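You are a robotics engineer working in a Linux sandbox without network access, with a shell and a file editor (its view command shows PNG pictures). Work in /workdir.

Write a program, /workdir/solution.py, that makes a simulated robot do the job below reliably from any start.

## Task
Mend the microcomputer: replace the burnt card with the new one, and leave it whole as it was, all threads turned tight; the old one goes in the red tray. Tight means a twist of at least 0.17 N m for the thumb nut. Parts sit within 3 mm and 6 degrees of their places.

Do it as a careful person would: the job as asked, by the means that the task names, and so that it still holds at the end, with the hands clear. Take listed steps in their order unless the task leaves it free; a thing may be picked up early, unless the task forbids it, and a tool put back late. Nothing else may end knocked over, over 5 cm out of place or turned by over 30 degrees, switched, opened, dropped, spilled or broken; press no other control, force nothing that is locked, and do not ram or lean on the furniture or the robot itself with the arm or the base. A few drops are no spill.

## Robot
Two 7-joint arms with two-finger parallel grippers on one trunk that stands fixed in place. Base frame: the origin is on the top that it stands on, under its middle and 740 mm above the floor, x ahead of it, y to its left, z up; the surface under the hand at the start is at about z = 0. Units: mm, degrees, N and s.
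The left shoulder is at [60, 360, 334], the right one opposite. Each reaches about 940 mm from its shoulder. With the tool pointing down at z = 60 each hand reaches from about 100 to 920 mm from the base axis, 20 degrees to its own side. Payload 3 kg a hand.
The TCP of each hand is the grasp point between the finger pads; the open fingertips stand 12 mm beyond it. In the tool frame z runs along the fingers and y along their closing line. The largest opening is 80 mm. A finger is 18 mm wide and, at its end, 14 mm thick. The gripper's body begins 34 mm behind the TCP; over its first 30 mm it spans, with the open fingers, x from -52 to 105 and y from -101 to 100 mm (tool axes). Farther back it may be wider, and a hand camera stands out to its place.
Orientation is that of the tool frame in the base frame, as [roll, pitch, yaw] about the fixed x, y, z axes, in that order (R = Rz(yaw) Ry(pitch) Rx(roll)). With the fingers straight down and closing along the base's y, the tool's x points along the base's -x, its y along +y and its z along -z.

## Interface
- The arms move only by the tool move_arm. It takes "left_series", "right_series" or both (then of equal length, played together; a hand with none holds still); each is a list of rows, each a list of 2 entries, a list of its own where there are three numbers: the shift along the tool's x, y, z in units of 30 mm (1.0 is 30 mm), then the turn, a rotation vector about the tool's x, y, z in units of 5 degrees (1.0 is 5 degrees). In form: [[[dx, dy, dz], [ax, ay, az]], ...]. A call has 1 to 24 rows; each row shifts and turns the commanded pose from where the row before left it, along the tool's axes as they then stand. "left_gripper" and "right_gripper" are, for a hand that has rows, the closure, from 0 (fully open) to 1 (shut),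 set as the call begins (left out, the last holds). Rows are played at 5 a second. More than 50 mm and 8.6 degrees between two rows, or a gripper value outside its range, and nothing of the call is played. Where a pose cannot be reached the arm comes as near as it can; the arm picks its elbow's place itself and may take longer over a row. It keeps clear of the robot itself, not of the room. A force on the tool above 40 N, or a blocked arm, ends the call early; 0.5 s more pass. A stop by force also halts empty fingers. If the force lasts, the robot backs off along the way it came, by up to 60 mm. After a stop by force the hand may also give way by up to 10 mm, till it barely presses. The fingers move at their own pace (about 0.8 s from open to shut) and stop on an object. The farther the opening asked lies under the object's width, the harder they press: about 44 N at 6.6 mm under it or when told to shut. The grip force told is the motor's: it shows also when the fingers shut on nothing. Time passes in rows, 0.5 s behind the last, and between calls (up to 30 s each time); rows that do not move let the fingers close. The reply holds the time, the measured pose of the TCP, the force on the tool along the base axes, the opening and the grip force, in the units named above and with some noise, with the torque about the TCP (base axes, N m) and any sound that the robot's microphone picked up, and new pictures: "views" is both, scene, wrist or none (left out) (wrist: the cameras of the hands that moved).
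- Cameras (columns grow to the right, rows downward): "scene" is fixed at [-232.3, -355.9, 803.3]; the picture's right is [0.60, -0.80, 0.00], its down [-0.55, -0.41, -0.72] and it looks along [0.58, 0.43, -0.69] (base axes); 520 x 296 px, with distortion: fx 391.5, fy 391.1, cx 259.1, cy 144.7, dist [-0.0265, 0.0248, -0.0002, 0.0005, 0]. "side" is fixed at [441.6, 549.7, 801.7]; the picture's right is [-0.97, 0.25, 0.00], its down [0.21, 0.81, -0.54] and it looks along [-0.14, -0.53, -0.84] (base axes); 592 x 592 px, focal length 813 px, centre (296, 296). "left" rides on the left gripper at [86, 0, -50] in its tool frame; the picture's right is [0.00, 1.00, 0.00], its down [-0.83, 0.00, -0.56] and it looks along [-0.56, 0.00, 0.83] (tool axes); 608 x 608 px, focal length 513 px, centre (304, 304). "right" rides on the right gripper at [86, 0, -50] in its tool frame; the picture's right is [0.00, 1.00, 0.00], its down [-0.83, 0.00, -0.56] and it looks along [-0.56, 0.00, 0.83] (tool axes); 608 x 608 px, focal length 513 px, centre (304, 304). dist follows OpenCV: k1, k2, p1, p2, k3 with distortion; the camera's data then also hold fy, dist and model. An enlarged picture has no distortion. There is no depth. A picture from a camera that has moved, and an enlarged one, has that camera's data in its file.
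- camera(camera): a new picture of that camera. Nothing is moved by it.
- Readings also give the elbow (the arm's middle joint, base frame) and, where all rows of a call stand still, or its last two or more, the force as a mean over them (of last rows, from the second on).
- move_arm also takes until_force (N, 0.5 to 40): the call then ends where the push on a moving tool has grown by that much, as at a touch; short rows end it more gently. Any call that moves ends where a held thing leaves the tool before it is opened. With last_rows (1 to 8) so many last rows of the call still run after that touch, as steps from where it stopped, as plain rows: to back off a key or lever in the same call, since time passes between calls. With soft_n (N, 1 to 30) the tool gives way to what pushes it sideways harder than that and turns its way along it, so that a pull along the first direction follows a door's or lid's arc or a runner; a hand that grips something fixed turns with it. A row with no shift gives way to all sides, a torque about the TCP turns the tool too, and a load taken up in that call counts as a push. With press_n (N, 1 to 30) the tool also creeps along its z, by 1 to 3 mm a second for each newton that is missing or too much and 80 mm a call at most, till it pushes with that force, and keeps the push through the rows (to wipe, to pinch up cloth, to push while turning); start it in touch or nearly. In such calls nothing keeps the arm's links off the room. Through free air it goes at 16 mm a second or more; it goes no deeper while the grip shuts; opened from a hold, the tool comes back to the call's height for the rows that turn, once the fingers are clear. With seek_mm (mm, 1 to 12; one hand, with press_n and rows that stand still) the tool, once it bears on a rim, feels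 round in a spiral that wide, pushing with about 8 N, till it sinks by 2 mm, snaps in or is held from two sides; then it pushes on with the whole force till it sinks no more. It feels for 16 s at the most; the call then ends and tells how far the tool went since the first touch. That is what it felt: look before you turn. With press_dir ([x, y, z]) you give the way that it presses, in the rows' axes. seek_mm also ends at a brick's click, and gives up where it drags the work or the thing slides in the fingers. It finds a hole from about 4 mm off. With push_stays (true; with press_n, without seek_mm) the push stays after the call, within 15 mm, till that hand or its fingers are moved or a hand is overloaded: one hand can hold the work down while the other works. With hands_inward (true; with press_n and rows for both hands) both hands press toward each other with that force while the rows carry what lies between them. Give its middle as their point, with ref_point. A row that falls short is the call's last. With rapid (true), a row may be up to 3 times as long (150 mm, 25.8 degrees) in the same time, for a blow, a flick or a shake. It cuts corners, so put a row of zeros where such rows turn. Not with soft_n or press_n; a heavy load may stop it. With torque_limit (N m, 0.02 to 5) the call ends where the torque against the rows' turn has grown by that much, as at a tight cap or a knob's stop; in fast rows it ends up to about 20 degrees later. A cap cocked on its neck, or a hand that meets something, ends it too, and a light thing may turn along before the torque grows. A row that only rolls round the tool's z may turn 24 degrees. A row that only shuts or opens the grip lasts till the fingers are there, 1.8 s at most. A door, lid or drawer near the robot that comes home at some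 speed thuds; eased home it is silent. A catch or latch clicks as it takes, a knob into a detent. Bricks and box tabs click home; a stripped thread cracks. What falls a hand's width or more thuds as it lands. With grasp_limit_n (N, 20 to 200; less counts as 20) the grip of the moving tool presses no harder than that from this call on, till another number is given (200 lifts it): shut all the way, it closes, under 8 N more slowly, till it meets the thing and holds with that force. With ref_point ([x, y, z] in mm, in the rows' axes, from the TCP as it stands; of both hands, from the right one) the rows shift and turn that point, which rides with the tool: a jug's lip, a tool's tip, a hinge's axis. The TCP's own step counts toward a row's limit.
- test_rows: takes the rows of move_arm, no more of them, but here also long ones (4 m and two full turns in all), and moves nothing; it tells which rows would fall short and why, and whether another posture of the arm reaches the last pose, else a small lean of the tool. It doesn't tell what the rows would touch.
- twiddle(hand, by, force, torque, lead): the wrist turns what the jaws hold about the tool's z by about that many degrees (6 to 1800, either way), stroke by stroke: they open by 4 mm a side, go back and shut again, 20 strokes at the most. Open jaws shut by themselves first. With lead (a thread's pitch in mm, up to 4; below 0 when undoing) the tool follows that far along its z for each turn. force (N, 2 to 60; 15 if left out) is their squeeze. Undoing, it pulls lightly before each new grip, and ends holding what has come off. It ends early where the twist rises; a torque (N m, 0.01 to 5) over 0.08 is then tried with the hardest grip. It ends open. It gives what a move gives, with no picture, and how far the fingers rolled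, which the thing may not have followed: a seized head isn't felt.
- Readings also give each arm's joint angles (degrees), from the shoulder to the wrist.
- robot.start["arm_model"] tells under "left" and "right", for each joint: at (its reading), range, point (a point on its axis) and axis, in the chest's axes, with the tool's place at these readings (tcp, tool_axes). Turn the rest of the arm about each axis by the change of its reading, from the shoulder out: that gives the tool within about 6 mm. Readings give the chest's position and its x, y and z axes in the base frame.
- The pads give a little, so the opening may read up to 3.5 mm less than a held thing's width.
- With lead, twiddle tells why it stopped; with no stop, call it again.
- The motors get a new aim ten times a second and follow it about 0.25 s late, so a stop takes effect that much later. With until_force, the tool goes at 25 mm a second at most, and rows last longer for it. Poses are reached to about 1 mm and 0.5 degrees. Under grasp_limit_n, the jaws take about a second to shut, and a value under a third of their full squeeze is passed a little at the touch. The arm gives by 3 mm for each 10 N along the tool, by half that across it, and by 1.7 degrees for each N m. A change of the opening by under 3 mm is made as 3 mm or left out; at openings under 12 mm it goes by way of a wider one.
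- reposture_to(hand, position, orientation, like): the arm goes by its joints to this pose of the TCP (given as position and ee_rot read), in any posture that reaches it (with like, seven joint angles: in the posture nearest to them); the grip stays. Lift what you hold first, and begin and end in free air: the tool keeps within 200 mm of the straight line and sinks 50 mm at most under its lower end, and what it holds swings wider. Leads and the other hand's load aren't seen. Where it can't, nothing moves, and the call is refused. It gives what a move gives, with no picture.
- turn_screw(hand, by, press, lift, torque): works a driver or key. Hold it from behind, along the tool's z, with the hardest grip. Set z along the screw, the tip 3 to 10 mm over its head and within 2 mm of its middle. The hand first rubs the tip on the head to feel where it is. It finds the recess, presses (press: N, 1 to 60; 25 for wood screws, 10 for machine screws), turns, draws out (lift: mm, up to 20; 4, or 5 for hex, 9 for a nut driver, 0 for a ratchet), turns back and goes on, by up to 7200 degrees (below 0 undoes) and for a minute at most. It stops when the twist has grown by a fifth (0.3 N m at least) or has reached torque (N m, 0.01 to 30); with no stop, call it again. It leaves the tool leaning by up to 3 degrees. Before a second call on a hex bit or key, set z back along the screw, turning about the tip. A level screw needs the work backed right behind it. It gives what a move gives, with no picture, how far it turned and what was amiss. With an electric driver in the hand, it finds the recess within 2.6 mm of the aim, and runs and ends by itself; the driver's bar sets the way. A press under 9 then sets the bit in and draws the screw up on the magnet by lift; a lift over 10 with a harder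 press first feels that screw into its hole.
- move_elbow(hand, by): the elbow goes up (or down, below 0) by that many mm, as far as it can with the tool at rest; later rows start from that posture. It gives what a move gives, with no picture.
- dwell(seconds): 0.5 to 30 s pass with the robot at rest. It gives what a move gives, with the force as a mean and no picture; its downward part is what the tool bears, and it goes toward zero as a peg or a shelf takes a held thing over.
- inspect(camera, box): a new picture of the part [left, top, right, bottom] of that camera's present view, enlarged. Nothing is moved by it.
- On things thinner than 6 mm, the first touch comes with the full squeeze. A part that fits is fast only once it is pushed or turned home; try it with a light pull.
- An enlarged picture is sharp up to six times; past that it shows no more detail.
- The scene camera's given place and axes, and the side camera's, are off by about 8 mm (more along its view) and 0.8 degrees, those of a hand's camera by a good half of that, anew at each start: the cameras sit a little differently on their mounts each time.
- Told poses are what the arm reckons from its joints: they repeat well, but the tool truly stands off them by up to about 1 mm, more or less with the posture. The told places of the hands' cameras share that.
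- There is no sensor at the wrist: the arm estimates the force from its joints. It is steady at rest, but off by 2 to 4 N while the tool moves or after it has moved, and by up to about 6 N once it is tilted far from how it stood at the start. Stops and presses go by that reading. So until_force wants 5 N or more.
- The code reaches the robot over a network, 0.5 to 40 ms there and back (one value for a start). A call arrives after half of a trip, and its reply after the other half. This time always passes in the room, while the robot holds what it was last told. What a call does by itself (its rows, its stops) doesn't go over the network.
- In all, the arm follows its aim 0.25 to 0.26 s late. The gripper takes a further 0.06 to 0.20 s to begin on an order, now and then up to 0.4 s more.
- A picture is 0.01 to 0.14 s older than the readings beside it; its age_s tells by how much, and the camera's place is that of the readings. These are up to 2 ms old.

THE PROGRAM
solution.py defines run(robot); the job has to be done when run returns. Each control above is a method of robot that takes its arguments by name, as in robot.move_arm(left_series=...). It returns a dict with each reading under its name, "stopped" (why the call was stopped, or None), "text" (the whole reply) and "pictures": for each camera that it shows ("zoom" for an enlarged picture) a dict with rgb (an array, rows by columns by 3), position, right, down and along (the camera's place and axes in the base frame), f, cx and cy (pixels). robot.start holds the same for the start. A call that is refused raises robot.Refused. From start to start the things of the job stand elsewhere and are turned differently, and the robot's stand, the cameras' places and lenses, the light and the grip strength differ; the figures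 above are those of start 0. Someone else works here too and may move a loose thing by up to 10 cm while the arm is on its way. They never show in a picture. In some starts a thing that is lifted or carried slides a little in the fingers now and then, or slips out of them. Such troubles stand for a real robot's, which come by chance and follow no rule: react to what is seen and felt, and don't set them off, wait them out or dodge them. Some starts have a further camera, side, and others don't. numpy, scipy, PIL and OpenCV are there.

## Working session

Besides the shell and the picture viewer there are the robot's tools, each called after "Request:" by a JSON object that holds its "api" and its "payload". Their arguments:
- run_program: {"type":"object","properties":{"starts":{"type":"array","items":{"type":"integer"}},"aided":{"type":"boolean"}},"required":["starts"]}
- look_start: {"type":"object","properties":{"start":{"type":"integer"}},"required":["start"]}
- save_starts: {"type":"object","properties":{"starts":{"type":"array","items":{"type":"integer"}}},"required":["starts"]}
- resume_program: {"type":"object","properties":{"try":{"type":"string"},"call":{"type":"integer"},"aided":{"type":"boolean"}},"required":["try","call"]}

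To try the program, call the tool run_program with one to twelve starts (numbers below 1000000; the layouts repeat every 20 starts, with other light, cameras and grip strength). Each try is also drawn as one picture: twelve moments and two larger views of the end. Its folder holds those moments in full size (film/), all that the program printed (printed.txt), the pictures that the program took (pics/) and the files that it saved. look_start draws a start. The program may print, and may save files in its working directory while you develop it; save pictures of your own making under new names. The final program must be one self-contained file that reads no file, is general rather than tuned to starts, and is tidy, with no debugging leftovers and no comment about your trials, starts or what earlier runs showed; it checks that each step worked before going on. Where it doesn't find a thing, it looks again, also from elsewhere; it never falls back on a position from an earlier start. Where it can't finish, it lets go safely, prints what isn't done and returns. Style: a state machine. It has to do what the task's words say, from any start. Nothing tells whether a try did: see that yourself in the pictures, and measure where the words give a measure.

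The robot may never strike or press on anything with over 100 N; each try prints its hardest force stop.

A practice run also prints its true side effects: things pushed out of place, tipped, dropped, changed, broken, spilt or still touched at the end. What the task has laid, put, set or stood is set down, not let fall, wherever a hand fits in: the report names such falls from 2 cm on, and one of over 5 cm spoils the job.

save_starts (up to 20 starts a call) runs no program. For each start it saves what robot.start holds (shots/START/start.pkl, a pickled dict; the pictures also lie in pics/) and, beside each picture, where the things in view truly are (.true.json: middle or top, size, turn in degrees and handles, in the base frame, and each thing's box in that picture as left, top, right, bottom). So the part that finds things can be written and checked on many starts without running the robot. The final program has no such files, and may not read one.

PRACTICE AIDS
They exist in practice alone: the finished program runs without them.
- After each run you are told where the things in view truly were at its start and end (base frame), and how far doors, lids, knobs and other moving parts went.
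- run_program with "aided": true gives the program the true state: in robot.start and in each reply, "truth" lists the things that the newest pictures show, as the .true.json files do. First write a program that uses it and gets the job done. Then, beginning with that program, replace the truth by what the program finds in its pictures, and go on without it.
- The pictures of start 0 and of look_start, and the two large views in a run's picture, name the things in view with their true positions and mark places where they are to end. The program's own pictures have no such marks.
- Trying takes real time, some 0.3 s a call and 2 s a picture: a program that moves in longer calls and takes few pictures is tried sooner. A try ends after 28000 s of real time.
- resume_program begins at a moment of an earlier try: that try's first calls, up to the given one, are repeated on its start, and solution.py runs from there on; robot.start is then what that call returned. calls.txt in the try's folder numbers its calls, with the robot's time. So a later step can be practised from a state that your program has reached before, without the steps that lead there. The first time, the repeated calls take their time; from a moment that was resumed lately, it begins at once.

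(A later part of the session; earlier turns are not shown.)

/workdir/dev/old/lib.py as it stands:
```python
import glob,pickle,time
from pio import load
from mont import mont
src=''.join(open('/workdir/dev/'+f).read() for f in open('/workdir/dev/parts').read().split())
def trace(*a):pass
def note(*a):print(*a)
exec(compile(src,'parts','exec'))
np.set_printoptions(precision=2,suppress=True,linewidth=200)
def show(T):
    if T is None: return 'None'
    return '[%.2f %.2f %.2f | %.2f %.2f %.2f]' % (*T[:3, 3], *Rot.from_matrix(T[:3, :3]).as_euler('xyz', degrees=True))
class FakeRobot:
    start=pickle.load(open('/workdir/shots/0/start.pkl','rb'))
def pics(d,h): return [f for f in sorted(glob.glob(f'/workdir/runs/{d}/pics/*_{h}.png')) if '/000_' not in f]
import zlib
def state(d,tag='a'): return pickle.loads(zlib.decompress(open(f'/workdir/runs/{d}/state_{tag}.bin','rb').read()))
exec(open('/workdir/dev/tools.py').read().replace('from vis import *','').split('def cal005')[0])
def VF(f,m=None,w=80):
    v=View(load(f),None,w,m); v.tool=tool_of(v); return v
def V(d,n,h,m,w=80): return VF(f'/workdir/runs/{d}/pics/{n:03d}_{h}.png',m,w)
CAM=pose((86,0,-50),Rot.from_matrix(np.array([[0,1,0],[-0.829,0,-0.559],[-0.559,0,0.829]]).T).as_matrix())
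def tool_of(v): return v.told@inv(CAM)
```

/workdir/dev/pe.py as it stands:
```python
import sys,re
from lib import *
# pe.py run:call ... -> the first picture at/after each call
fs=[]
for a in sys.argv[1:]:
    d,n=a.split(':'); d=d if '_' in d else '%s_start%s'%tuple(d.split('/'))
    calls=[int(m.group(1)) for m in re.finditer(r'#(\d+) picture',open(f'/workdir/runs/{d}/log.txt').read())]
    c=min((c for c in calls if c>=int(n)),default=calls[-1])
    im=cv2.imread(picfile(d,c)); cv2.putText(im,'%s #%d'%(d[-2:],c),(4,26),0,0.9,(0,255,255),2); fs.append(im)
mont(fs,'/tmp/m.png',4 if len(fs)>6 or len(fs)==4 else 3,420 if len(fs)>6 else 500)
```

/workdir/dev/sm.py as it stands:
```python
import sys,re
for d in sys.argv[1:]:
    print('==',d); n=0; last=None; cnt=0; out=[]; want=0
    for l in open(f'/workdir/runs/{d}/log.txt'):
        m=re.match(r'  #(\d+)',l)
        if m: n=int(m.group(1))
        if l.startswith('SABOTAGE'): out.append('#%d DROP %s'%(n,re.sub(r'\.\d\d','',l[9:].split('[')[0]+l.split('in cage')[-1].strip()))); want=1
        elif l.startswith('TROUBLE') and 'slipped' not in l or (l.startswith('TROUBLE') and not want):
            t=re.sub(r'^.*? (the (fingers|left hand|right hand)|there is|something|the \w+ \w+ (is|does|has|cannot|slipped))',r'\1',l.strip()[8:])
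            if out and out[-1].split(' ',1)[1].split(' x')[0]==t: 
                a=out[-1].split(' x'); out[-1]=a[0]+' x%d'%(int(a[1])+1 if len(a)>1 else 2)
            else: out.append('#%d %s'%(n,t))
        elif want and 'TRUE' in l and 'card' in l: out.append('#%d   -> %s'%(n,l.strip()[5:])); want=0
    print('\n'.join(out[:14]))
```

Request:
{"api": "run_program", "payload": {"starts": [81,83,84,85,86,88,90,92,93,94,95,96], "aided": true}}

```text
start 81: the program ran to its end; ended at 435 s after 220 calls; force stops 0; side effects: none; picture: runs/022_start81/film.png
truly, at the start (base frame, mm): cage lid middle [180.0, 40.0, 115.0], turned -90.0 degrees; processor card middle [180.0, 82.0, 66.0], turned -90.0 degrees; new card middle [89.0, 186.0, 41.0], turned -96.0 degrees; program card middle [180.0, 26.0, 66.0], turned -90.0 degrees; serial card middle [180.0, -2.0, 66.0], turned -90.0 degrees; thumb nut middle [180.0, 112.0, 114.0], turned -90.0 degrees; thumb nut middle [180.0, -32.0, 114.0], turned -90.0 degrees; burnt card middle [180.0, 54.0, 66.0], turned -90.0 degrees; red tray top [114.0, -157.0, 4.0], turned 69.0 degrees; leaflet middle [444.0, 163.0, 133.0], turned -86.0 degrees; white rig board middle [323.0, -310.0, 11.0], turned -88.0 degrees; leaflet middle [540.0, -470.0, 133.0], turned -90.0 degrees; red rig board middle [233.0, -310.0, 11.0], turned -93.0 degrees; card cage middle [180.0, 40.0, 58.0], turned -90.0 degrees
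truly, at the end (base frame, mm): cage lid middle [436.0, 501.0, 13.0], turned -90.0 degrees; processor card middle [180.0, 82.0, 66.0], turned -90.0 degrees; new card middle [89.0, 186.0, 41.0], turned -96.0 degrees; program card middle [181.0, 26.0, 66.0], turned -90.0 degrees; serial card middle [181.0, -2.0, 66.0], turned -90.0 degrees; thumb nut middle [227.0, 196.0, 9.0], turned -56.0 degrees; thumb nut middle [278.0, -92.0, 9.0], turned -89.0 degrees; burnt card middle [179.0, 9.0, 81.0], turned -88.0 degrees; red tray top [114.0, -157.0, 4.0], turned 69.0 degrees; black cartridge middle [170.0, -926.0, 9.0], turned -84.0 degrees; pink chip case middle [167.0, -1004.0, 10.0], turned -95.0 degrees; white kit box left back ear middle [154.0, -1082.0, 2.0], turned to 0.0 degrees (shut 90.0, open 0.0); white kit box left side middle [59.0, -1082.0, 2.0], turned to 0.0 degrees (shut 90.0, open 0.0); teal t-shirt middle [205.0, 740.0, 24.0], its own corners (two of the hem, then the upper outer ends) [[220.0, 731.0, 28.0], [13.0, 774.0, 2.0], [135.0, 842.0, 1.0], [215.0, 838.0, 69.0]], the middle of its top edge [137.0, 893.0, 24.0], 21% lying open; white kit box left lid wing middle [248.0, -1092.0, 2.0], turned to 0.0 degrees (shut 90.0, open 0.0); white kit box left front ear middle [-39.0, -1082.0, 2.0], turned to -0.0 degrees (shut 90.0, open 0.0)
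truly, parts that move: white kit box left side turns from 90 (shut) to 0 (open) degrees: 0 at the start, 0 to 0 on the way, 0 at the end; white kit box left front ear turns from 90 (shut) to 0 (open) degrees: -0 at the start, -0 to -0 on the way, -0 at the end; white kit box left back ear turns from 90 (shut) to 0 (open) degrees: 0 at the start, 0 to 0 on the way, 0 at the end; white kit box left lid wing turns from 90 (shut) to 0 (open) degrees: 0 at the start, 0 to 0 on the way, 0 at the end
lay the burnt card in the tray: the burnt card slipped out of the fingers
lay the burnt card in the tray: there is no way to take the burnt card
lay the burnt card in the tray: there is no way to take the burnt card
Not done: lay the burnt card in the tray; put the new card in its slot; press the new card home; put the lid on; set the right nut on its stud; tighten the right nut; set the left nut on its stud; tighten the left nut; take the hands away

start 83: the program ran to its end; ended at 534 s after 277 calls; force stops 0; side effects: none; picture: runs/022_start83/film.png
truly, at the start (base frame, mm): cage lid middle [230.0, -10.0, 115.0], turned -90.0 degrees; new card middle [178.0, 128.0, 41.0], turned -95.0 degrees; program card middle [230.0, -24.0, 66.0], turned -90.0 degrees; thumb nut middle [230.0, 62.0, 114.0], turned -90.0 degrees; thumb nut middle [230.0, -82.0, 114.0], turned -90.0 degrees; burnt card middle [230.0, 4.0, 66.0], turned -90.0 degrees; red tray top [195.0, -215.0, 4.0], turned 98.0 degrees; leaflet middle [570.0, 14.0, 133.0], turned -84.0 degrees; white rig board middle [373.0, -360.0, 11.0], turned -88.0 degrees; leaflet middle [590.0, -520.0, 133.0], turned -90.0 degrees; red rig board middle [283.0, -360.0, 11.0], turned -93.0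 degrees; nylon spacer middle [211.0, -307.0, 8.0], turned -90.0 degrees; nylon spacer middle [207.0, -350.0, 8.0], turned -90.0 degrees; rig base middle [305.0, -520.0, 48.0], turned -90.0 degrees; nylon spacer middle [211.0, -393.0, 8.0], turned -90.0 degrees; red tray middle [195.0, -215.0, 13.0], turned -82.0 degrees
truly, at the end (base frame, mm): cage lid middle [388.0, -93.0, 13.0], turned -60.0 degrees; processor card middle [229.0, 31.0, 66.0], turned -89.0 degrees; new card middle [233.0, 3.0, 70.0], turned 113.0 degrees; program card middle [230.0, -25.0, 66.0], turned -89.0 degrees; serial card middle [230.0, -53.0, 66.0], turned -89.0 degrees; thumb nut middle [295.0, 149.0, 9.0], turned -90.0 degrees; thumb nut middle [323.0, -140.0, 9.0], turned -91.0 degrees; burnt card middle [194.0, -206.0, 7.0], turned 98.0 degrees; red tray top [195.0, -214.0, 4.0], turned 98.0 degrees; black cartridge middle [220.0, -976.0, 9.0], turned -84.0 degrees; pink chip case middle [217.0, -1054.0, 10.0], turned -95.0 degrees; white kit box left side middle [109.0, -1132.0, 2.0], turned to 0.0 degrees (shut 90.0, open 0.0); white kit box left back ear middle [204.0, -1132.0, 2.0], turned to 0.0 degrees (shut 90.0, open 0.0); white kit box left front ear middle [11.0, -1132.0, 2.0], turned to -0.0 degrees (shut 90.0, open 0.0)
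truly, parts that move: white kit box left side turns from 90 (shut) to 0 (open) degrees: 0 at the start, 0 to 0 on the way, 0 at the end; white kit box left back ear turns from 90 (shut) to 0 (open) degrees: 0 at the start, 0 to 0 on the way, 0 at the end; white kit box left front ear turns from 90 (shut) to 0 (open) degrees: -0 at the start, -0 to -0 on the way, -0 at the end
lay the burnt card in the tray: the burnt card slipped out of the fingers
lay the burnt card in the tray: something was in the way of the burnt card
put the new card in its slot: the new card slipped out of the fingers
put the new card in its slot: there is no way to take the new card
put the new card in its slot: there is no way to take the new card
Not done: put the new card in its slot; press the new card home; put the lid on; set the right nut on its stud; tighten the right nut; set the left nut on its stud; tighten the left nut; take the hands away

start 84: the program ran to its end; ended at 1337 s after 800 calls; force stops 0; side effects: cage memory is still touched; cage burnt was dropped, not set down; picture: runs/022_start84/film.png
truly, at the start (base frame, mm): cage lid middle [280.0, -10.0, 115.0], turned -90.0 degrees; processor card middle [280.0, 32.0, 66.0], turned -90.0 degrees; new card middle [180.0, 170.0, 41.0], turned -76.0 degrees; program card middle [280.0, -24.0, 66.0], turned -90.0 degrees; serial card middle [280.0, -52.0, 66.0], turned -90.0 degrees; thumb nut middle [280.0, 62.0, 114.0], turned -90.0 degrees; thumb nut middle [280.0, -82.0, 114.0], turned -90.0 degrees; red tray top [230.0, -189.0, 4.0], turned 70.0 degrees; leaflet middle [525.0, 114.0, 133.0], turned -106.0 degrees; leaflet middle [640.0, -520.0, 133.0], turned -90.0 degrees; white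 rig board middle [423.0, -360.0, 11.0], turned -88.0 degrees; red rig board middle [333.0, -360.0, 11.0], turned -93.0 degrees
truly, at the end (base frame, mm): cage lid middle [372.0, 308.0, 13.0], turned -90.0 degrees; processor card middle [280.0, 32.0, 66.0], turned -90.0 degrees; new card middle [261.0, 262.0, 5.0], turned 141.0 degrees; program card middle [280.0, -24.0, 66.0], turned -90.0 degrees; serial card middle [280.0, -52.0, 66.0], turned -90.0 degrees; thumb nut middle [309.0, 163.0, 9.0], turned -44.0 degrees; thumb nut middle [148.0, -109.0, 9.0], turned -89.0 degrees; burnt card middle [240.0, -208.0, 9.0], turned -23.0 degrees; red tray top [230.0, -190.0, 4.0], turned 70.0 degrees; card stand middle [181.0, 170.0, 22.0], turned -76.0 degrees; card cage middle [280.0, -10.0, 58.0], turned -90.0 degrees; leaflet middle [525.0, 114.0, 133.0], turned -106.0 degrees; red tray middle [230.0, -190.0, 13.0], turned -110.0 degrees; teal t-shirt middle [305.0, 690.0, 24.0], its own corners (two of the hem, then the upper outer ends) [[320.0, 681.0, 28.0], [113.0, 724.0, 2.0], [235.0, 793.0, 1.0], [315.0, 788.0, 69.0]], the middle of its top edge [237.0, 843.0, 24.0], 21% lying open
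truly, parts that move: white kit box left front ear turns from 90 (shut) to 0 (open) degrees: -0 at the start, -0 to -0 on the way, -0 at the end
lay the burnt card in the tray: the burnt card slipped out of the fingers
put the new card in its slot: the new card slipped out of the fingers
put the new card in its slot: the new card slipped out of the fingers
put the new card in its slot: the new card cannot be got into a good grip
put the new card in its slot: the new card cannot be got into a good grip
CRASH RuntimeError('call limit')

start 85: the program ran to its end; ended at 1472 s after 800 calls; force stops 0; side effects: none; picture: runs/022_start85/film.png
truly, at the start (base frame, mm): cage lid middle [230.0, -10.0, 115.0], turned -90.0 degrees; processor card middle [230.0, 32.0, 66.0], turned -90.0 degrees; new card middle [196.0, 158.0, 41.0], turned -74.0 degrees; program card middle [230.0, -24.0, 66.0], turned -90.0 degrees; thumb nut middle [230.0, 62.0, 114.0], turned -90.0 degrees; thumb nut middle [230.0, -82.0, 114.0], turned -90.0 degrees; burnt card middle [230.0, 4.0, 66.0], turned -90.0 degrees; red tray top [259.0, -207.0, 4.0], turned 124.0 degrees; leaflet middle [544.0, 1.0, 133.0], turned -86.0 degrees; white rig board middle [373.0, -360.0, 11.0], turned -88.0 degrees; leaflet middle [590.0, -520.0, 133.0], turned -90.0 degrees; red rig board middle [283.0, -360.0, 11.0], turned -93.0 degrees; red tray middle [259.0, -207.0, 13.0], turned -56.0 degrees
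truly, at the end (base frame, mm): cage lid middle [451.0, 340.0, 13.0], turned -90.0 degrees; processor card middle [230.0, 32.0, 66.0], turned -90.0 degrees; new card middle [241.0, 292.0, 5.0], turned -179.0 degrees; program card middle [230.0, -24.0, 66.0], turned -90.0 degrees; thumb nut middle [308.0, 132.0, 9.0], turned -111.0 degrees; thumb nut middle [355.0, -140.0, 9.0], turned -44.0 degrees; burnt card middle [262.0, -209.0, 7.0], turned -136.0 degrees; red tray top [263.0, -211.0, 4.0], turned 122.0 degrees; card stand middle [196.0, 159.0, 22.0], turned -74.0 degrees; card cage middle [230.0, -10.0, 58.0], turned -90.0 degrees; leaflet middle [544.0, 1.0, 133.0], turned -86.0 degrees
truly, parts that move: white kit box left side turns from 90 (shut) to 0 (open) degrees: 0 at the start, 0 to 0 on the way, 0 at the end; white kit box left front ear turns from 90 (shut) to 0 (open) degrees: -0 at the start, -0 to -0 on the way, -0 at the end
lay the burnt card in the tray: the burnt card slipped out of the fingers
put the new card in its slot: the new card slipped out of the fingers
put the new card in its slot: the new card slipped out of the fingers
put the new card in its slot: the left hand did not get where it was sent
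put the new card in its slot: the cage has moved
put the new card in its slot: a place is out of the right arm's reach
put the new card in its slot: the new card cannot be got into a good grip
put the new card in its slot: the new card is not where it was
CRASH RuntimeError('call limit')

start 86: the program ran to its end; ended at 619 s after 318 calls; force stops 0; side effects: none; picture: runs/022_start86/film.png
truly, at the start (base frame, mm): cage lid middle [280.0, -10.0, 115.0], turned -90.0 degrees; processor card middle [280.0, 32.0, 66.0], turned -90.0 degrees; new card middle [157.0, 144.0, 41.0], turned -77.0 degrees; program card middle [280.0, -24.0, 66.0], turned -90.0 degrees; serial card middle [280.0, -52.0, 66.0], turned -90.0 degrees; thumb nut middle [280.0, 62.0, 114.0], turned -90.0 degrees; thumb nut middle [280.0, -82.0, 114.0], turned -90.0 degrees; burnt card middle [280.0, 4.0, 66.0], turned -90.0 degrees; white rig board middle [423.0, -360.0, 11.0], turned -88.0 degrees; leaflet middle [640.0, -520.0, 133.0], turned -90.0 degrees; leaflet middle [602.0, -50.0, 133.0], turned -102.0 degrees; red rig board middle [333.0, -360.0, 11.0], turned -93.0 degrees; red tray middle [324.0, -213.0, 13.0], turned -89.0 degrees; rig base middle [355.0, -520.0, 48.0], turned -90.0 degrees
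truly, at the end (base frame, mm): cage lid middle [421.0, 163.0, 13.0], turned -75.0 degrees; processor card middle [279.0, 33.0, 66.0], turned -90.0 degrees; new card middle [274.0, 15.0, 60.0], turned -93.0 degrees; program card middle [279.0, -23.0, 66.0], turned -90.0 degrees; serial card middle [279.0, -51.0, 66.0], turned -90.0 degrees; thumb nut middle [308.0, 148.0, 9.0], turned -91.0 degrees; thumb nut middle [163.0, -124.0, 9.0], turned -105.0 degrees; burnt card middle [326.0, -207.0, 9.0], turned 91.0 degrees; red tray top [326.0, -225.0, 4.0], turned 91.0 degrees; black cartridge middle [270.0, -976.0, 9.0], turned -84.0 degrees; pink chip case middle [267.0, -1054.0, 10.0], turned -95.0 degrees; white kit box left side middle [159.0, -1132.0, 2.0], turned to 0.0 degrees (shut 90.0, open 0.0); white kit box left front ear middle [61.0, -1132.0, 2.0], turned to -0.0 degrees (shut 90.0, open 0.0)
truly, parts that move: white kit box left side turns from 90 (shut) to 0 (open) degrees: 0 at the start, 0 to 0 on the way, 0 at the end; white kit box left front ear turns from 90 (shut) to 0 (open) degrees: -0 at the start, -0 to -0 on the way, -0 at the end
lay the burnt card in the tray: the burnt card slipped out of the fingers
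put the new card in its slot: the new card slipped out of the fingers
put the new card in its slot: the new card slipped out of the fingers
put the new card in its slot: there is no way to take the new card
put the new card in its slot: there is no way to take the new card
Not done: put the new card in its slot; press the new card home; put the lid on; set the right nut on its stud; tighten the right nut; set the left nut on its stud; tighten the left nut; take the hands away

start 88: the program ran to its end; ended at 422 s after 215 calls; force stops 0; side effects: cage burnt was dropped, not set down; picture: runs/022_start88/film.png
truly, at the start (base frame, mm): cage lid middle [230.0, -60.0, 115.0], turned -90.0 degrees; new card middle [139.0, 103.0, 41.0], turned -106.0 degrees; thumb nut middle [230.0, 12.0, 114.0], turned -90.0 degrees; thumb nut middle [230.0, -132.0, 114.0], turned -90.0 degrees; red tray top [206.0, -231.0, 4.0], turned 80.0 degrees; leaflet middle [494.0, -38.0, 133.0], turned -104.0 degrees; white rig board middle [373.0, -410.0, 11.0], turned -88.0 degrees; leaflet middle [590.0, -570.0, 133.0], turned -90.0 degrees; red rig board middle [283.0, -410.0, 11.0], turned -93.0 degrees; rig base middle [305.0, -570.0, 48.0], turned -90.0 degrees; nylon spacer middle [211.0, -357.0, 8.0], turned -90.0 degrees; nylon spacer middle [207.0, -400.0, 8.0], turned -90.0 degrees; brass thumb nut middle [209.0, -541.0, 9.0], turned -90.0 degrees; red tray middle [206.0, -231.0, 13.0], turned -100.0 degrees
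truly, at the end (base frame, mm): cage lid middle [453.0, 323.0, 13.0], turned -90.0 degrees; processor card middle [230.0, -17.0, 66.0], turned -90.0 degrees; new card middle [139.0, 103.0, 41.0], turned -106.0 degrees; program card middle [230.0, -73.0, 66.0], turned -90.0 degrees; serial card middle [230.0, -101.0, 66.0], turned -90.0 degrees; thumb nut middle [260.0, 101.0, 9.0], turned -47.0 degrees; thumb nut middle [357.0, 67.0, 9.0], turned -104.0 degrees; burnt card middle [74.0, 232.0, 5.0], turned 115.0 degrees; red tray top [206.0, -231.0, 4.0], turned 80.0 degrees; black cartridge middle [220.0, -1026.0, 9.0], turned -84.0 degrees; pink chip case middle [217.0, -1104.0, 10.0], turned -95.0 degrees
lay the burnt card in the tray: the burnt card slipped out of the fingers
lay the burnt card in the tray: there is no way to take the burnt card
lay the burnt card in the tray: there is no way to take the burnt card
Not done: lay the burnt card in the tray; put the new card in its slot; press the new card home; put the lid on; set the right nut on its stud; tighten the right nut; set the left nut on its stud; tighten the left nut; take the hands away

start 90: the program ran to its end; ended at 649 s after 343 calls; force stops 0; side effects: none; picture: runs/022_start90/film.png
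truly, at the start (base frame, mm): cage lid middle [280.0, 90.0, 115.0], turned -90.0 degrees; processor card middle [280.0, 132.0, 66.0], turned -90.0 degrees; new card middle [144.0, 150.0, 41.0], turned -61.0 degrees; program card middle [280.0, 76.0, 66.0], turned -90.0 degrees; serial card middle [280.0, 48.0, 66.0], turned -90.0 degrees; thumb nut middle [280.0, 162.0, 114.0], turned -90.0 degrees; thumb nut middle [280.0, 18.0, 114.0], turned -90.0 degrees; burnt card middle [280.0, 104.0, 66.0], turned -90.0 degrees; red tray top [174.0, -77.0, 4.0], turned 93.0 degrees; leaflet middle [527.0, 118.0, 133.0], turned -86.0 degrees; white rig board middle [423.0, -260.0, 11.0], turned -88.0 degrees; red rig board middle [333.0, -260.0, 11.0], turned -93.0 degrees; leaflet middle [640.0, -420.0, 133.0], turned -90.0 degrees; card cage middle [280.0, 90.0, 58.0], turned -90.0 degrees
truly, at the end (base frame, mm): cage lid middle [501.0, 469.0, 13.0], turned -90.0 degrees; processor card middle [280.0, 132.0, 66.0], turned -90.0 degrees; new card middle [280.0, 110.0, 73.0], turned -90.0 degrees; program card middle [280.0, 76.0, 66.0], turned -90.0 degrees; serial card middle [280.0, 48.0, 66.0], turned -90.0 degrees; thumb nut middle [308.0, 261.0, 9.0], turned -44.0 degrees; thumb nut middle [372.0, -44.0, 9.0], turned -52.0 degrees; burnt card middle [177.0, -78.0, 9.0], turned 3.0 degrees; red tray top [174.0, -78.0, 4.0], turned 93.0 degrees; white kit box left side middle [158.0, -1032.0, 2.0], turned to 0.0 degrees (shut 90.0, open 0.0); white kit box left front ear middle [60.0, -1032.0, 2.0], turned to -0.0 degrees (shut 90.0, open 0.0); pink chip case middle [267.0, -954.0, 10.0], turned -95.0 degrees; black cartridge middle [270.0, -876.0, 9.0], turned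 -84.0 degrees; white kit box left back ear middle [253.0, -1032.0, 2.0], turned to 0.0 degrees (shut 90.0, open 0.0); white kit box middle [158.0, -1140.0, 2.0], turned -90.0 degrees; white kit box front wall middle [63.0, -1140.0, 2.0], turned to -0.0 degrees (shut 90.0, open 0.0)
truly, parts that move: white kit box left side turns from 90 (shut) to 0 (open) degrees: 0 at the start, 0 to 0 on the way, 0 at the end; white kit box left front ear turns from 90 (shut) to 0 (open) degrees: -0 at the start, -0 to -0 on the way, -0 at the end; white kit box left back ear turns from 90 (shut) to 0 (open) degrees: 0 at the start, 0 to 0 on the way, 0 at the end; white kit box front wall turns from 90 (shut) to 0 (open) degrees: -0 at the start, -0 to -0 on the way, -0 at the end
undo the right nut: the fingers missed the right nut
undo the left nut: the fingers missed the left nut
lay the burnt card in the tray: the burnt card slipped out of the fingers
put the new card in its slot: the new card slipped out of the fingers
put the new card in its slot: the fingers missed the new card
put the new card in its slot: there is no way to take the new card
put the new card in its slot: there is no way to take the new card
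Not done: put the new card in its slot; press the new card home; put the lid on; set the right nut on its stud; tighten the right nut; set the left nut on its stud; tighten the left nut; take the hands away

start 92: the program ran to its end; ended at 1078 s after 540 calls; force stops 0; side effects: cage burnt was dropped, not set down; picture: runs/022_start92/film.png
truly, at the start (base frame, mm): cage lid middle [230.0, 40.0, 115.0], turned -90.0 degrees; processor card middle [230.0, 82.0, 66.0], turned -90.0 degrees; new card middle [269.0, 215.0, 41.0], turned -66.0 degrees; program card middle [230.0, 26.0, 66.0], turned -90.0 degrees; serial card middle [230.0, -2.0, 66.0], turned -90.0 degrees; thumb nut middle [230.0, 112.0, 114.0], turned -90.0 degrees; thumb nut middle [230.0, -32.0, 114.0], turned -90.0 degrees; burnt card middle [230.0, 54.0, 66.0], turned -90.0 degrees; red tray top [247.0, -162.0, 4.0], turned 0.0 degrees; leaflet middle [501.0, 22.0, 133.0], turned -106.0 degrees; white rig board middle [373.0, -310.0, 11.0], turned -88.0 degrees; leaflet middle [590.0, -470.0, 133.0], turned -90.0 degrees; card stand middle [269.0, 215.0, 22.0], turned -66.0 degrees; red rig board middle [283.0, -310.0, 11.0], turned -93.0 degrees; red tray middle [247.0, -162.0, 13.0], turned -180.0 degrees
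truly, at the end (base frame, mm): cage lid middle [453.0, 387.0, 13.0], turned -90.0 degrees; processor card middle [231.0, 83.0, 66.0], turned -90.0 degrees; new card middle [269.0, 215.0, 41.0], turned -66.0 degrees; program card middle [230.0, 27.0, 66.0], turned -90.0 degrees; serial card middle [230.0, -1.0, 66.0], turned -90.0 degrees; thumb nut middle [371.0, 261.0, 9.0], turned -58.0 degrees; thumb nut middle [132.0, -108.0, 9.0], turned -141.0 degrees; burnt card middle [230.0, 54.0, 67.0], turned -116.0 degrees; red tray top [247.0, -162.0, 4.0], turned 0.0 degrees; black cartridge middle [220.0, -926.0, 9.0], turned -84.0 degrees; pink chip case middle [217.0, -1004.0, 10.0], turned -95.0 degrees; white kit box left side middle [108.0, -1082.0, 2.0], turned to 0.0 degrees (shut 90.0, open 0.0); white kit box left back ear middle [203.0, -1082.0, 2.0], turned to 0.0 degrees (shut 90.0, open 0.0); white kit box left front ear middle [10.0, -1082.0, 2.0], turned to -0.0 degrees (shut 90.0, open 0.0)
truly, parts that move: white kit box left side turns from 90 (shut) to 0 (open) degrees: 0 at the start, 0 to 0 on the way, 0 at the end; white kit box left back ear turns from 90 (shut) to 0 (open) degrees: 0 at the start, 0 to 0 on the way, 0 at the end; white kit box left front ear turns from 90 (shut) to 0 (open) degrees: -0 at the start, -0 to -0 on the way, -0 at the end
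lay the burnt card in the tray: the burnt card slipped out of the fingers
lay the burnt card in the tray: the fingers missed the burnt card
lay the burnt card in the tray: the fingers missed the burnt card
lay the burnt card in the tray: the right hand did not get where it was sent
lay the burnt card in the tray: the burnt card is not where it was
lay the burnt card in the tray: the left hand did not get where it was sent
Not done: lay the burnt card in the tray; put the new card in its slot; press the new card home; put the lid on; set the right nut on its stud; tighten the right nut; set the left nut on its stud; tighten the left nut; take the hands away

start 93: the program ran to its end; ended at 745 s after 383 calls; force stops 0; side effects: cage burnt was dropped, not set down; picture: runs/022_start93/film.png
truly, at the start (base frame, mm): cage lid middle [280.0, 40.0, 115.0], turned -90.0 degrees; new card middle [292.0, 207.0, 41.0], turned -72.0 degrees; program card middle [280.0, 26.0, 66.0], turned -90.0 degrees; serial card middle [280.0, -2.0, 66.0], turned -90.0 degrees; thumb nut middle [280.0, 112.0, 114.0], turned -90.0 degrees; thumb nut middle [280.0, -32.0, 114.0], turned -90.0 degrees; burnt card middle [280.0, 54.0, 66.0], turned -90.0 degrees; red tray top [332.0, -161.0, 4.0], turned 86.0 degrees; leaflet middle [577.0, 145.0, 133.0], turned -71.0 degrees; card stand middle [292.0, 207.0, 22.0], turned -72.0 degrees; leaflet middle [640.0, -470.0, 133.0], turned -90.0 degrees; card cage middle [280.0, 40.0, 58.0], turned -90.0 degrees; white rig board middle [423.0, -310.0, 11.0], turned -88.0 degrees
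truly, at the end (base frame, mm): cage lid middle [452.0, -124.0, 13.0], turned -90.0 degrees; processor card middle [280.0, 83.0, 66.0], turned -90.0 degrees; new card middle [292.0, 207.0, 41.0], turned -72.0 degrees; program card middle [280.0, 27.0, 66.0], turned -90.0 degrees; serial card middle [280.0, -1.0, 66.0], turned -90.0 degrees; thumb nut middle [404.0, 4.0, 9.0], turned -99.0 degrees; thumb nut middle [180.0, -93.0, 9.0], turned -47.0 degrees; burnt card middle [276.0, 57.0, 66.0], turned -116.0 degrees; red tray top [332.0, -161.0, 4.0], turned 86.0 degrees; black cartridge middle [270.0, -926.0, 9.0], turned -84.0 degrees; white kit box left side middle [159.0, -1082.0, 2.0], turned to 0.0 degrees (shut 90.0, open 0.0); white kit box left front ear middle [61.0, -1082.0, 2.0], turned to -0.0 degrees (shut 90.0, open 0.0); pink chip case middle [267.0, -1004.0, 10.0], turned -95.0 degrees; white kit box left back ear middle [254.0, -1082.0, 2.0], turned to 0.0 degrees (shut 90.0, open 0.0)
truly, parts that move: white kit box left side turns from 90 (shut) to 0 (open) degrees: 0 at the start, 0 to 0 on the way, 0 at the end; white kit box left front ear turns from 90 (shut) to 0 (open) degrees: -0 at the start, -0 to -0 on the way, -0 at the end; white kit box left back ear turns from 90 (shut) to 0 (open) degrees: 0 at the start, 0 to 0 on the way, 0 at the end
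lay the burnt card in the tray: the burnt card slipped out of the fingers
lay the burnt card in the tray: the fingers missed the burnt card
lay the burnt card in the tray: the fingers missed the burnt card
lay the burnt card in the tray: the burnt card is not where it was
lay the burnt card in the tray: there is no way to take the burnt card
lay the burnt card in the tray: there is no way to take the burnt card
Not done: lay the burnt card in the tray; put the new card in its slot; press the new card home; put the lid on; set the right nut on its stud; tighten the right nut; set the left nut on its stud; tighten the left nut; take the hands away

start 94: the program ran to its end; ended at 683 s after 360 calls; force stops 0; side effects: none; picture: runs/022_start94/film.png
truly, at the start (base frame, mm): cage lid middle [230.0, -10.0, 115.0], turned -90.0 degrees; processor card middle [230.0, 32.0, 66.0], turned -90.0 degrees; new card middle [145.0, 135.0, 41.0], turned -127.0 degrees; program card middle [230.0, -24.0, 66.0], turned -90.0 degrees; serial card middle [230.0, -52.0, 66.0], turned -90.0 degrees; thumb nut middle [230.0, 62.0, 114.0], turned -90.0 degrees; thumb nut middle [230.0, -82.0, 114.0], turned -90.0 degrees; burnt card middle [230.0, 4.0, 66.0], turned -90.0 degrees; red tray top [290.0, -223.0, 4.0], turned 96.0 degrees; leaflet middle [544.0, -53.0, 133.0], turned -77.0 degrees; white rig board middle [373.0, -360.0, 11.0], turned -88.0 degrees; leaflet middle [590.0, -520.0, 133.0], turned -90.0 degrees; red rig board middle [283.0, -360.0, 11.0], turned -93.0 degrees; red tray middle [290.0, -223.0, 13.0], turned -84.0 degrees; nylon spacer middle [211.0, -307.0, 8.0], turned -90.0 degrees; nylon spacer middle [207.0, -350.0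, 8.0], turned -90.0 degrees
truly, at the end (base frame, mm): cage lid middle [420.0, 275.0, 13.0], turned -75.0 degrees; processor card middle [236.0, 41.0, 66.0], turned -94.0 degrees; new card middle [239.0, -4.0, 70.0], turned -96.0 degrees; program card middle [232.0, -15.0, 66.0], turned -94.0 degrees; serial card middle [230.0, -42.0, 66.0], turned -94.0 degrees; thumb nut middle [260.0, 164.0, 9.0], turned -90.0 degrees; thumb nut middle [386.0, -117.0, 12.0], turned 51.0 degrees; burnt card middle [289.0, -225.0, 7.0], turned -105.0 degrees; red tray top [290.0, -223.0, 4.0], turned 96.0 degrees; black cartridge middle [220.0, -976.0, 9.0], turned -84.0 degrees; pink chip case middle [217.0, -1054.0, 10.0], turned -95.0 degrees; white kit box left side middle [108.0, -1132.0, 2.0], turned to 0.0 degrees (shut 90.0, open 0.0); white kit box left back ear middle [203.0, -1132.0, 2.0], turned to 0.0 degrees (shut 90.0, open 0.0)
truly, parts that move: white kit box left side turns from 90 (shut) to 0 (open) degrees: 0 at the start, 0 to 0 on the way, 0 at the end; white kit box left back ear turns from 90 (shut) to 0 (open) degrees: 0 at the start, 0 to 0 on the way, 0 at the end
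undo the right nut: the cage is not where it was
lay the burnt card in the tray: the burnt card slipped out of the fingers
put the new card in its slot: the new card slipped out of the fingers
put the new card in its slot: the new card slipped out of the fingers
put the new card in its slot: there is no way to take the new card
put the new card in its slot: there is no way to take the new card
Not done: put the new card in its slot; press the new card home; put the lid on; set the right nut on its stud; tighten the right nut; set the left nut on its stud; tighten the left nut; take the hands away

start 95: the program ran to its end; ended at 679 s after 306 calls; force stops 0; side effects: cage burnt was dropped, not set down; picture: runs/022_start95/film.png
truly, at the start (base frame, mm): cage lid middle [180.0, -10.0, 115.0], turned -90.0 degrees; processor card middle [180.0, 32.0, 66.0], turned -90.0 degrees; new card middle [128.0, 171.0, 41.0], turned -86.0 degrees; program card middle [180.0, -24.0, 66.0], turned -90.0 degrees; serial card middle [180.0, -52.0, 66.0], turned -90.0 degrees; thumb nut middle [180.0, 62.0, 114.0], turned -90.0 degrees; thumb nut middle [180.0, -82.0, 114.0], turned -90.0 degrees; burnt card middle [180.0, 4.0, 66.0], turned -90.0 degrees; red tray top [140.0, -199.0, 4.0], turned 114.0 degrees; leaflet middle [540.0, -520.0, 133.0], turned -90.0 degrees; leaflet middle [417.0, -26.0, 133.0], turned -72.0 degrees; white rig board middle [323.0, -360.0, 11.0], turned -88.0 degrees; red rig board middle [233.0, -360.0, 11.0], turned -93.0 degrees
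truly, at the end (base frame, mm): cage lid middle [452.0, 356.0, 13.0], turned -75.0 degrees; processor card middle [181.0, 33.0, 66.0], turned -90.0 degrees; new card middle [128.0, 171.0, 41.0], turned -86.0 degrees; program card middle [180.0, -23.0, 66.0], turned -90.0 degrees; serial card middle [180.0, -51.0, 66.0], turned -90.0 degrees; thumb nut middle [308.0, 292.0, 9.0], turned -45.0 degrees; thumb nut middle [277.0, -139.0, 9.0], turned -122.0 degrees; burnt card middle [53.0, -118.0, 5.0], turned -60.0 degrees; red tray top [141.0, -201.0, 4.0], turned 115.0 degrees; black cartridge middle [170.0, -976.0, 9.0], turned -84.0 degrees; pink chip case middle [167.0, -1054.0, 10.0], turned -95.0 degrees; white kit box left back ear middle [153.0, -1132.0, 2.0], turned to 0.0 degrees (shut 90.0, open 0.0); white kit box left side middle [58.0, -1132.0, 2.0], turned to 0.0 degrees (shut 90.0, open 0.0)
truly, parts that move: white kit box left back ear turns from 90 (shut) to 0 (open) degrees: 0 at the start, 0 to 0 on the way, 0 at the end; white kit box left side turns from 90 (shut) to 0 (open) degrees: 0 at the start, 0 to 0 on the way, 0 at the end
lay the burnt card in the tray: the burnt card slipped out of the fingers
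lay the burnt card in the tray: the left hand did not get where it was sent
lay the burnt card in the tray: the left hand did not get where it was sent
lay the burnt card in the tray: there is no way to take the burnt card
lay the burnt card in the tray: there is no way to take the burnt card
Not done: lay the burnt card in the tray; put the new card in its slot; press the new card home; put the lid on; set the right nut on its stud; tighten the right nut; set the left nut on its stud; tighten the left nut; take the hands away

start 96: the program ran to its end; ended at 1047 s after 563 calls; force stops 0; side effects: none; picture: runs/022_start96/film.png
truly, at the start (base frame, mm): cage lid middle [280.0, 90.0, 115.0], turned -90.0 degrees; processor card middle [280.0, 132.0, 66.0], turned -90.0 degrees; new card middle [152.0, 185.0, 41.0], turned -81.0 degrees; program card middle [280.0, 76.0, 66.0], turned -90.0 degrees; serial card middle [280.0, 48.0, 66.0], turned -90.0 degrees; thumb nut middle [280.0, 162.0, 114.0], turned -90.0 degrees; thumb nut middle [280.0, 18.0, 114.0], turned -90.0 degrees; burnt card middle [280.0, 104.0, 66.0], turned -90.0 degrees; red tray top [326.0, -106.0, 4.0], turned 92.0 degrees; leaflet middle [575.0, 127.0, 133.0], turned -108.0 degrees; white rig board middle [423.0, -260.0, 11.0], turned -88.0 degrees; red tray middle [326.0, -106.0, 13.0], turned -88.0 degrees; red rig board middle [333.0, -260.0, 11.0], turned -93.0 degrees; leaflet middle [640.0, -420.0, 133.0], turned -90.0 degrees; card cage middle [280.0, 90.0, 58.0], turned -90.0 degrees; nylon spacer middle [261.0, -207.0, 8.0], turned -90.0 degrees
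truly, at the end (base frame, mm): cage lid middle [280.0, 89.0, 115.0], turned -91.0 degrees; processor card middle [279.0, 132.0, 66.0], turned -91.0 degrees; new card middle [279.0, 104.0, 66.0], turned -91.0 degrees; program card middle [279.0, 76.0, 66.0], turned -91.0 degrees; serial card middle [279.0, 48.0, 66.0], turned -91.0 degrees; thumb nut middle [280.0, 162.0, 114.0], turned 145.0 degrees; thumb nut middle [278.0, 18.0, 114.0], turned -179.0 degrees; burnt card middle [326.0, -106.0, 9.0], turned -87.0 degrees; red tray top [326.0, -106.0, 4.0], turned 92.0 degrees; white kit box left side middle [158.0, -1032.0, 2.0], turned to 0.0 degrees (shut 90.0, open 0.0); white kit box left front ear middle [60.0, -1032.0, 2.0], turned to -0.0 degrees (shut 90.0, open 0.0); pink chip case middle [267.0, -954.0, 10.0], turned -95.0 degrees; black cartridge middle [270.0, -876.0, 9.0], turned -84.0 degrees; white kit box left back ear middle [253.0, -1032.0, 2.0], turned to 0.0 degrees (shut 90.0, open 0.0); white kit box middle [158.0, -1140.0, 2.0], turned -90.0 degrees; white kit box front wall middle [63.0, -1140.0, 2.0], turned to -0.0 degrees (shut 90.0, open 0.0)
truly, parts that move: white kit box left side turns from 90 (shut) to 0 (open) degrees: 0 at the start, 0 to 0 on the way, 0 at the end; white kit box left front ear turns from 90 (shut) to 0 (open) degrees: -0 at the start, -0 to -0 on the way, -0 at the end; white kit box left back ear turns from 90 (shut) to 0 (open) degrees: 0 at the start, 0 to 0 on the way, 0 at the end; white kit box front wall turns from 90 (shut) to 0 (open) degrees: -0 at the start, -0 to -0 on the way, -0 at the end
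lay the burnt card in the tray: the burnt card slipped out of the fingers
put the new card in its slot: the new card slipped out of the fingers
put the new card in its slot: the new card is not where it was
put the new card in its slot: the new card slipped out of the fingers
The microcomputer is mended.
```

```bash
cd /workdir/dev; python sm.py $(ls /workdir/runs | grep '^022_start[0-9]*$') | cut -c1-130; for s in 81 83 86 90 94; do echo == $s; grep -E "TRUE .* card|examine|grip|drag" /workdir/runs/022_start$s/log.txt | tail -4 | cut -c1-150; done
```

```text
== 022_start81
#184 DROP burnt card [24 -24 81 | 0 0 -0]
#216   -> burnt card [171.3   5.1  64.6] err [ -7.7  -3.9 -16.4] yaw 2.2/-88.0 tilt 24.0/42
#216 the tray there is no way to take the burnt card x11
== 022_start83
#180 DROP burnt card [-13 -46 94 | -14 0 8]
#186   -> burnt card [219.9 -40.3 105. ] err [0.9 0.7 0. ] yaw 11.3/-78.0 tilt 87.6/87
#198 something was in the way of the burnt card
#233 DROP new card [-23 66 96 | 0 -0 -2]
#273   -> new card [235.6   9.6  40.7] err [  2.6   6.6 -29.3] yaw 18.7/113.0 tilt 75.7/143
#273 there is no way to take the new card x11
== 022_start84
#179 DROP burnt card [-29 -74 94 | -22 -0 9]
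#185   -> burnt card [ 241.6 -205.9    9.6] err [1.6 2.1 0.6] yaw -118.1/-23.0 tilt 89.7/90
#205 DROP new card [-75 32 81 | 0 -0 12]
#221   -> new card [ 60.1 -76.8   4.3] err [ 0.1  0.2 -0.7] yaw 139.2/-128.0 tilt 90.5/90
#378 the new card slipped out of the fingers
#518 the new card cannot be got into a good grip x2
== 022_start85
#179 DROP burnt card [23 -93 67 | -26 -0 -19]
#185   -> burnt card [ 199.1 -132.7    3.5] err [0.1 0.3 0.5] yaw 106.3/16.0 tilt 87.9/86
#228 DROP new card [-18 100 97 | 0 0 9]
#242   -> new card [139.9  94.2   4.3] err [-0.1  0.2 -0.7] yaw -19.5/77.0 tilt 90.3/90
#331 DROP new card [11 37 84 | 1 0 -4]
#334 the left hand did not get where it was sent
#354   -> new card [384.8  52.1   3.8] err [ 0.8  0.1 -1.2] yaw 84.0/-179.0 tilt 90.2/90
#461 put the new card in its slot the cage has moved
#477 put the new card in its slot a place is out of the right arm's reach
#609 the new card cannot be got into a good grip
#740 the new card is not where it was
== 022_start86
#179 DROP burnt card [34 -106 39 | -29 -0 -17]
#194   -> burnt card [ 293.4 -128.4    4.2] err [ 0.4  1.6 -0.8] yaw 165.7/-104.0 tilt 89.4/90
#267 DROP new card [-15 30 82 | 0 0 1]
#281   -> new card [285.1  15.4  69.7] err [ 0.1  0.4 -0.3] yaw 20.4/-87.0 tilt 55.7/55
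#290 the new card slipped out of the fingers
#315 there is no way to take the new card x10
== 022_start88
#180 DROP burnt card [-8 -55 95 | -9 0 -21]
#210   -> burnt card [ 74.7 232.    4.3] err [ 0.7  0.  -0.7] yaw 24.7/115.0 tilt 89.6/90
#210 the tray there is no way to take the burnt card x11
== 022_start90
#25 the fingers missed the right nut
#109 the fingers missed the left nut
#208 DROP burnt card [-64 -95 54 | -21 0 1]
#224   -> burnt card [110.4  82.9   9.8] err [ 1.4 -0.1 -0.2] yaw 13.2/32.0 tilt 93.8/94
#307 DROP new card [-19 20 82 | 0 0 4]
#321   -> new card [296.5 106.8  59.5] err [ 16.5  -3.2 -13.5] yaw 6.9/-90.0 tilt 7.8/50
#327 the fingers missed the new card
#340 there is no way to take the new card x10
== 022_start92
#179 DROP burnt card [3 -7 82 | -4 -0 -3]
#185   -> burnt card [230.1  54.7  66. ] err [ 0.1  0.7 -1. ] yaw -41.7/-116.0 tilt 41.1/41
#196 the fingers missed the burnt card x3
#260 the right hand did not get where it was sent
#301 the fingers missed the burnt card x2
#386 the burnt card is not where it was
#430 the fingers missed the burnt card x2
#518 the left hand did not get where it was sent
#536 the fingers missed the burnt card
== 022_start93
#180 DROP burnt card [7 -7 82 | -5 0 -3]
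#186   -> burnt card [275.7  57.7  65.3] err [-0.3  0.7 -0.7] yaw -45.4/-116.0 tilt 46.1/46
#198 the fingers missed the burnt card x4
#324 the burnt card is not where it was
#341 the fingers missed the burnt card
#379 the tray there is no way to take the burnt card x5
== 022_start94
#22 undo the right nut the cage is not where it was
#192 DROP burnt card [15 -28 94 | -9 -0 -2]
#206   -> burnt card [345.3 -80.3   4.8] err [-1.7 -0.3  1.8] yaw 158.8/69.0 tilt 85.8/86
#291 DROP new card [-0 14 86 | 0 0 -0]
#321   -> new card [234.2  11.9  83.5] err [ 0.2 -0.1  0.5] yaw 0.4/-94.0 tilt 34.5/35
#331 DROP new card [12 11 90 | 3 20 1]
#357   -> new card [239.4  -3.   70.5] err [0.4 1.  0.5] yaw -0.9/-96.0 tilt 56.3/56
#357 there is no way to take the new card x10
== 022_start95
#194 DROP burnt card [-26 -92 77 | -25 -0 13]
#211   -> burnt card [  60.7 -126.4    3.9] err [-0.3  0.6 -1.1] yaw -149.7/-65.0 tilt 89.5/90
#232 the left hand did not get where it was sent x4
#300 the tray there is no way to take the burnt card x7
== 022_start96
#182 DROP burnt card [29 -83 78 | -24 -0 -12]
#188   -> burnt card [ 213.  -141.2    4.6] err [ 1.  -0.2 -0.4] yaw 167.4/-104.0 tilt 88.8/90
#241 DROP new card [-54 47 82 | 0 -0 4]
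#247   -> new card [159.9 156.   12.9] err [ 0.9  2.  -0.1] yaw 142.5/-81.0 tilt 100.7/99
#310 the new card is not where it was
#343 DROP new card [1 35 82 | -0 0 4]
#349   -> new card [285.6 112.9  59.2] err [ 0.6  1.9 -0.8] yaw 8.9/-81.0 tilt 19.4/19
== 81
  #209 t408.7 L travel<views_of<places_to_examine p[239.0 137.1 289.6] y-59.9 F[0.4, -1.3, 0.2] T0.11 w80.1 q[20, -37, 31, 153, 12, 79, -21] 
  #210 t409.4 L travel<views_of<places_to_examine p[210.6 153.4 294.5] y-60.0 F[0.8, -1.4, 0.9] T0.21 w80.1 q[23, -44, 29, 157, 14, 83, -21] 
    examine burnt card [154.4   -7.44  97.  ] 1.06 [157.88 9.88 96.57 | -8.61 -22.44 2.17]
    TRUE burnt card [171.3   5.1  64.6] err [ -7.7  -3.9 -16.4] yaw 2.2/-88.0 tilt 24.0/42
== 83
  #264 t503.7 R travel<views_of<places_to_examine p[198.8 141.1 262.3] y180.4 F[0.1, -1.3, 0.7] T-0.08 w79.8 q[99, 3, -29, 125, 18, 59, -120] 
  #266 t505.9 R travel<views_of<places_to_examine p[128.2 21.4 262.9] y119.6 F[0.4, 0.5, -0.1] T0.01 w79.8 q[92, -28, -16, 161, 3, 35, -45] 
    examine new card [215.93  54.63   3.11] 1.01 [202.19 3.57 49.34 | -8.18 -75.57 18.74]
    TRUE new card [235.6   9.6  40.7] err [  2.6   6.6 -29.3] yaw 18.7/113.0 tilt 75.7/143
== 86
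  #308 t593.9 R travel<views_of<places_to_examine p[338.1 124.5 289.6] y119.7 F[0.8, -1.1, -0.3] T-0.05 w79.9 q[71, 4, -11, 120, 0, 55, -60] 
  #310 t596.4 R travel<views_of<places_to_examine p[368.6 204.2 289.0] y200.5 F[-0.8, -1.7, 0.4] T-0.1 w79.9 q[67, 18, -7, 99, 2, 61, -141] 
    examine new card [285.4  -10.12  46.2 ] 1.31 [308.95 14.00 59.72 | 89.89 71.09 86.93]
    TRUE new card [274.   15.8  59.7] err [-0.   0.8 -0.3] yaw 86.9/-93.0 tilt 90.0/90
== 90
  #333 t628.2 R travel<views_of<places_to_examine p[310.5 43.4 290.7] y99.7 F[-1.4, 0.0, 1.1] T0.0 w79.6 q[65, -9, -7, 136, -1, 53, -40] head pan, til
  #335 t630.9 R travel<views_of<places_to_examine p[365.6 109.7 289.3] y180.2 F[-0.6, 1.0, 0.5] T0.06 w79.6 q[64, 4, -8, 119, 0, 56, -123] head pan, t
    examine new card [297.29 111.74  90.06] 1.28 [306.52 109.96 96.55 | -1.12 49.76 -0.05]
    TRUE new card [279.8 109.3  73.9] err [-0.2 -0.7  0.9] yaw -0.1/-90.0 tilt 49.8/50
== 94
  #348 t653.3 R travel<views_of<places_to_examine p[441.7 52.8 289.6] y140.0 F[-1.5, 0.7, 0.1] T0.16 w79.9 q[53, 4, -6, 119, 0, 56, -93] 
    examine new card [231.44  -9.32  60.47] 0.94 [268.92 -11.91 87.44 | 61.96 59.39 19.07]
    examine new card [226.87  38.42  47.81] 1.17 [268.25 -6.89 89.87 | 5.66 56.16 -0.95]
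    TRUE new card [239.4  -3.   70.5] err [0.4 1.  0.5] yaw -0.9/-96.0 tilt 56.3/56
```

```bash
cd /workdir/dev; python pe.py 022/81:186 022/83:236 022/86:293 022/90:330 022/92:182 022/93:183 022/94:334 022/94:295
```

```text
(no output)
```

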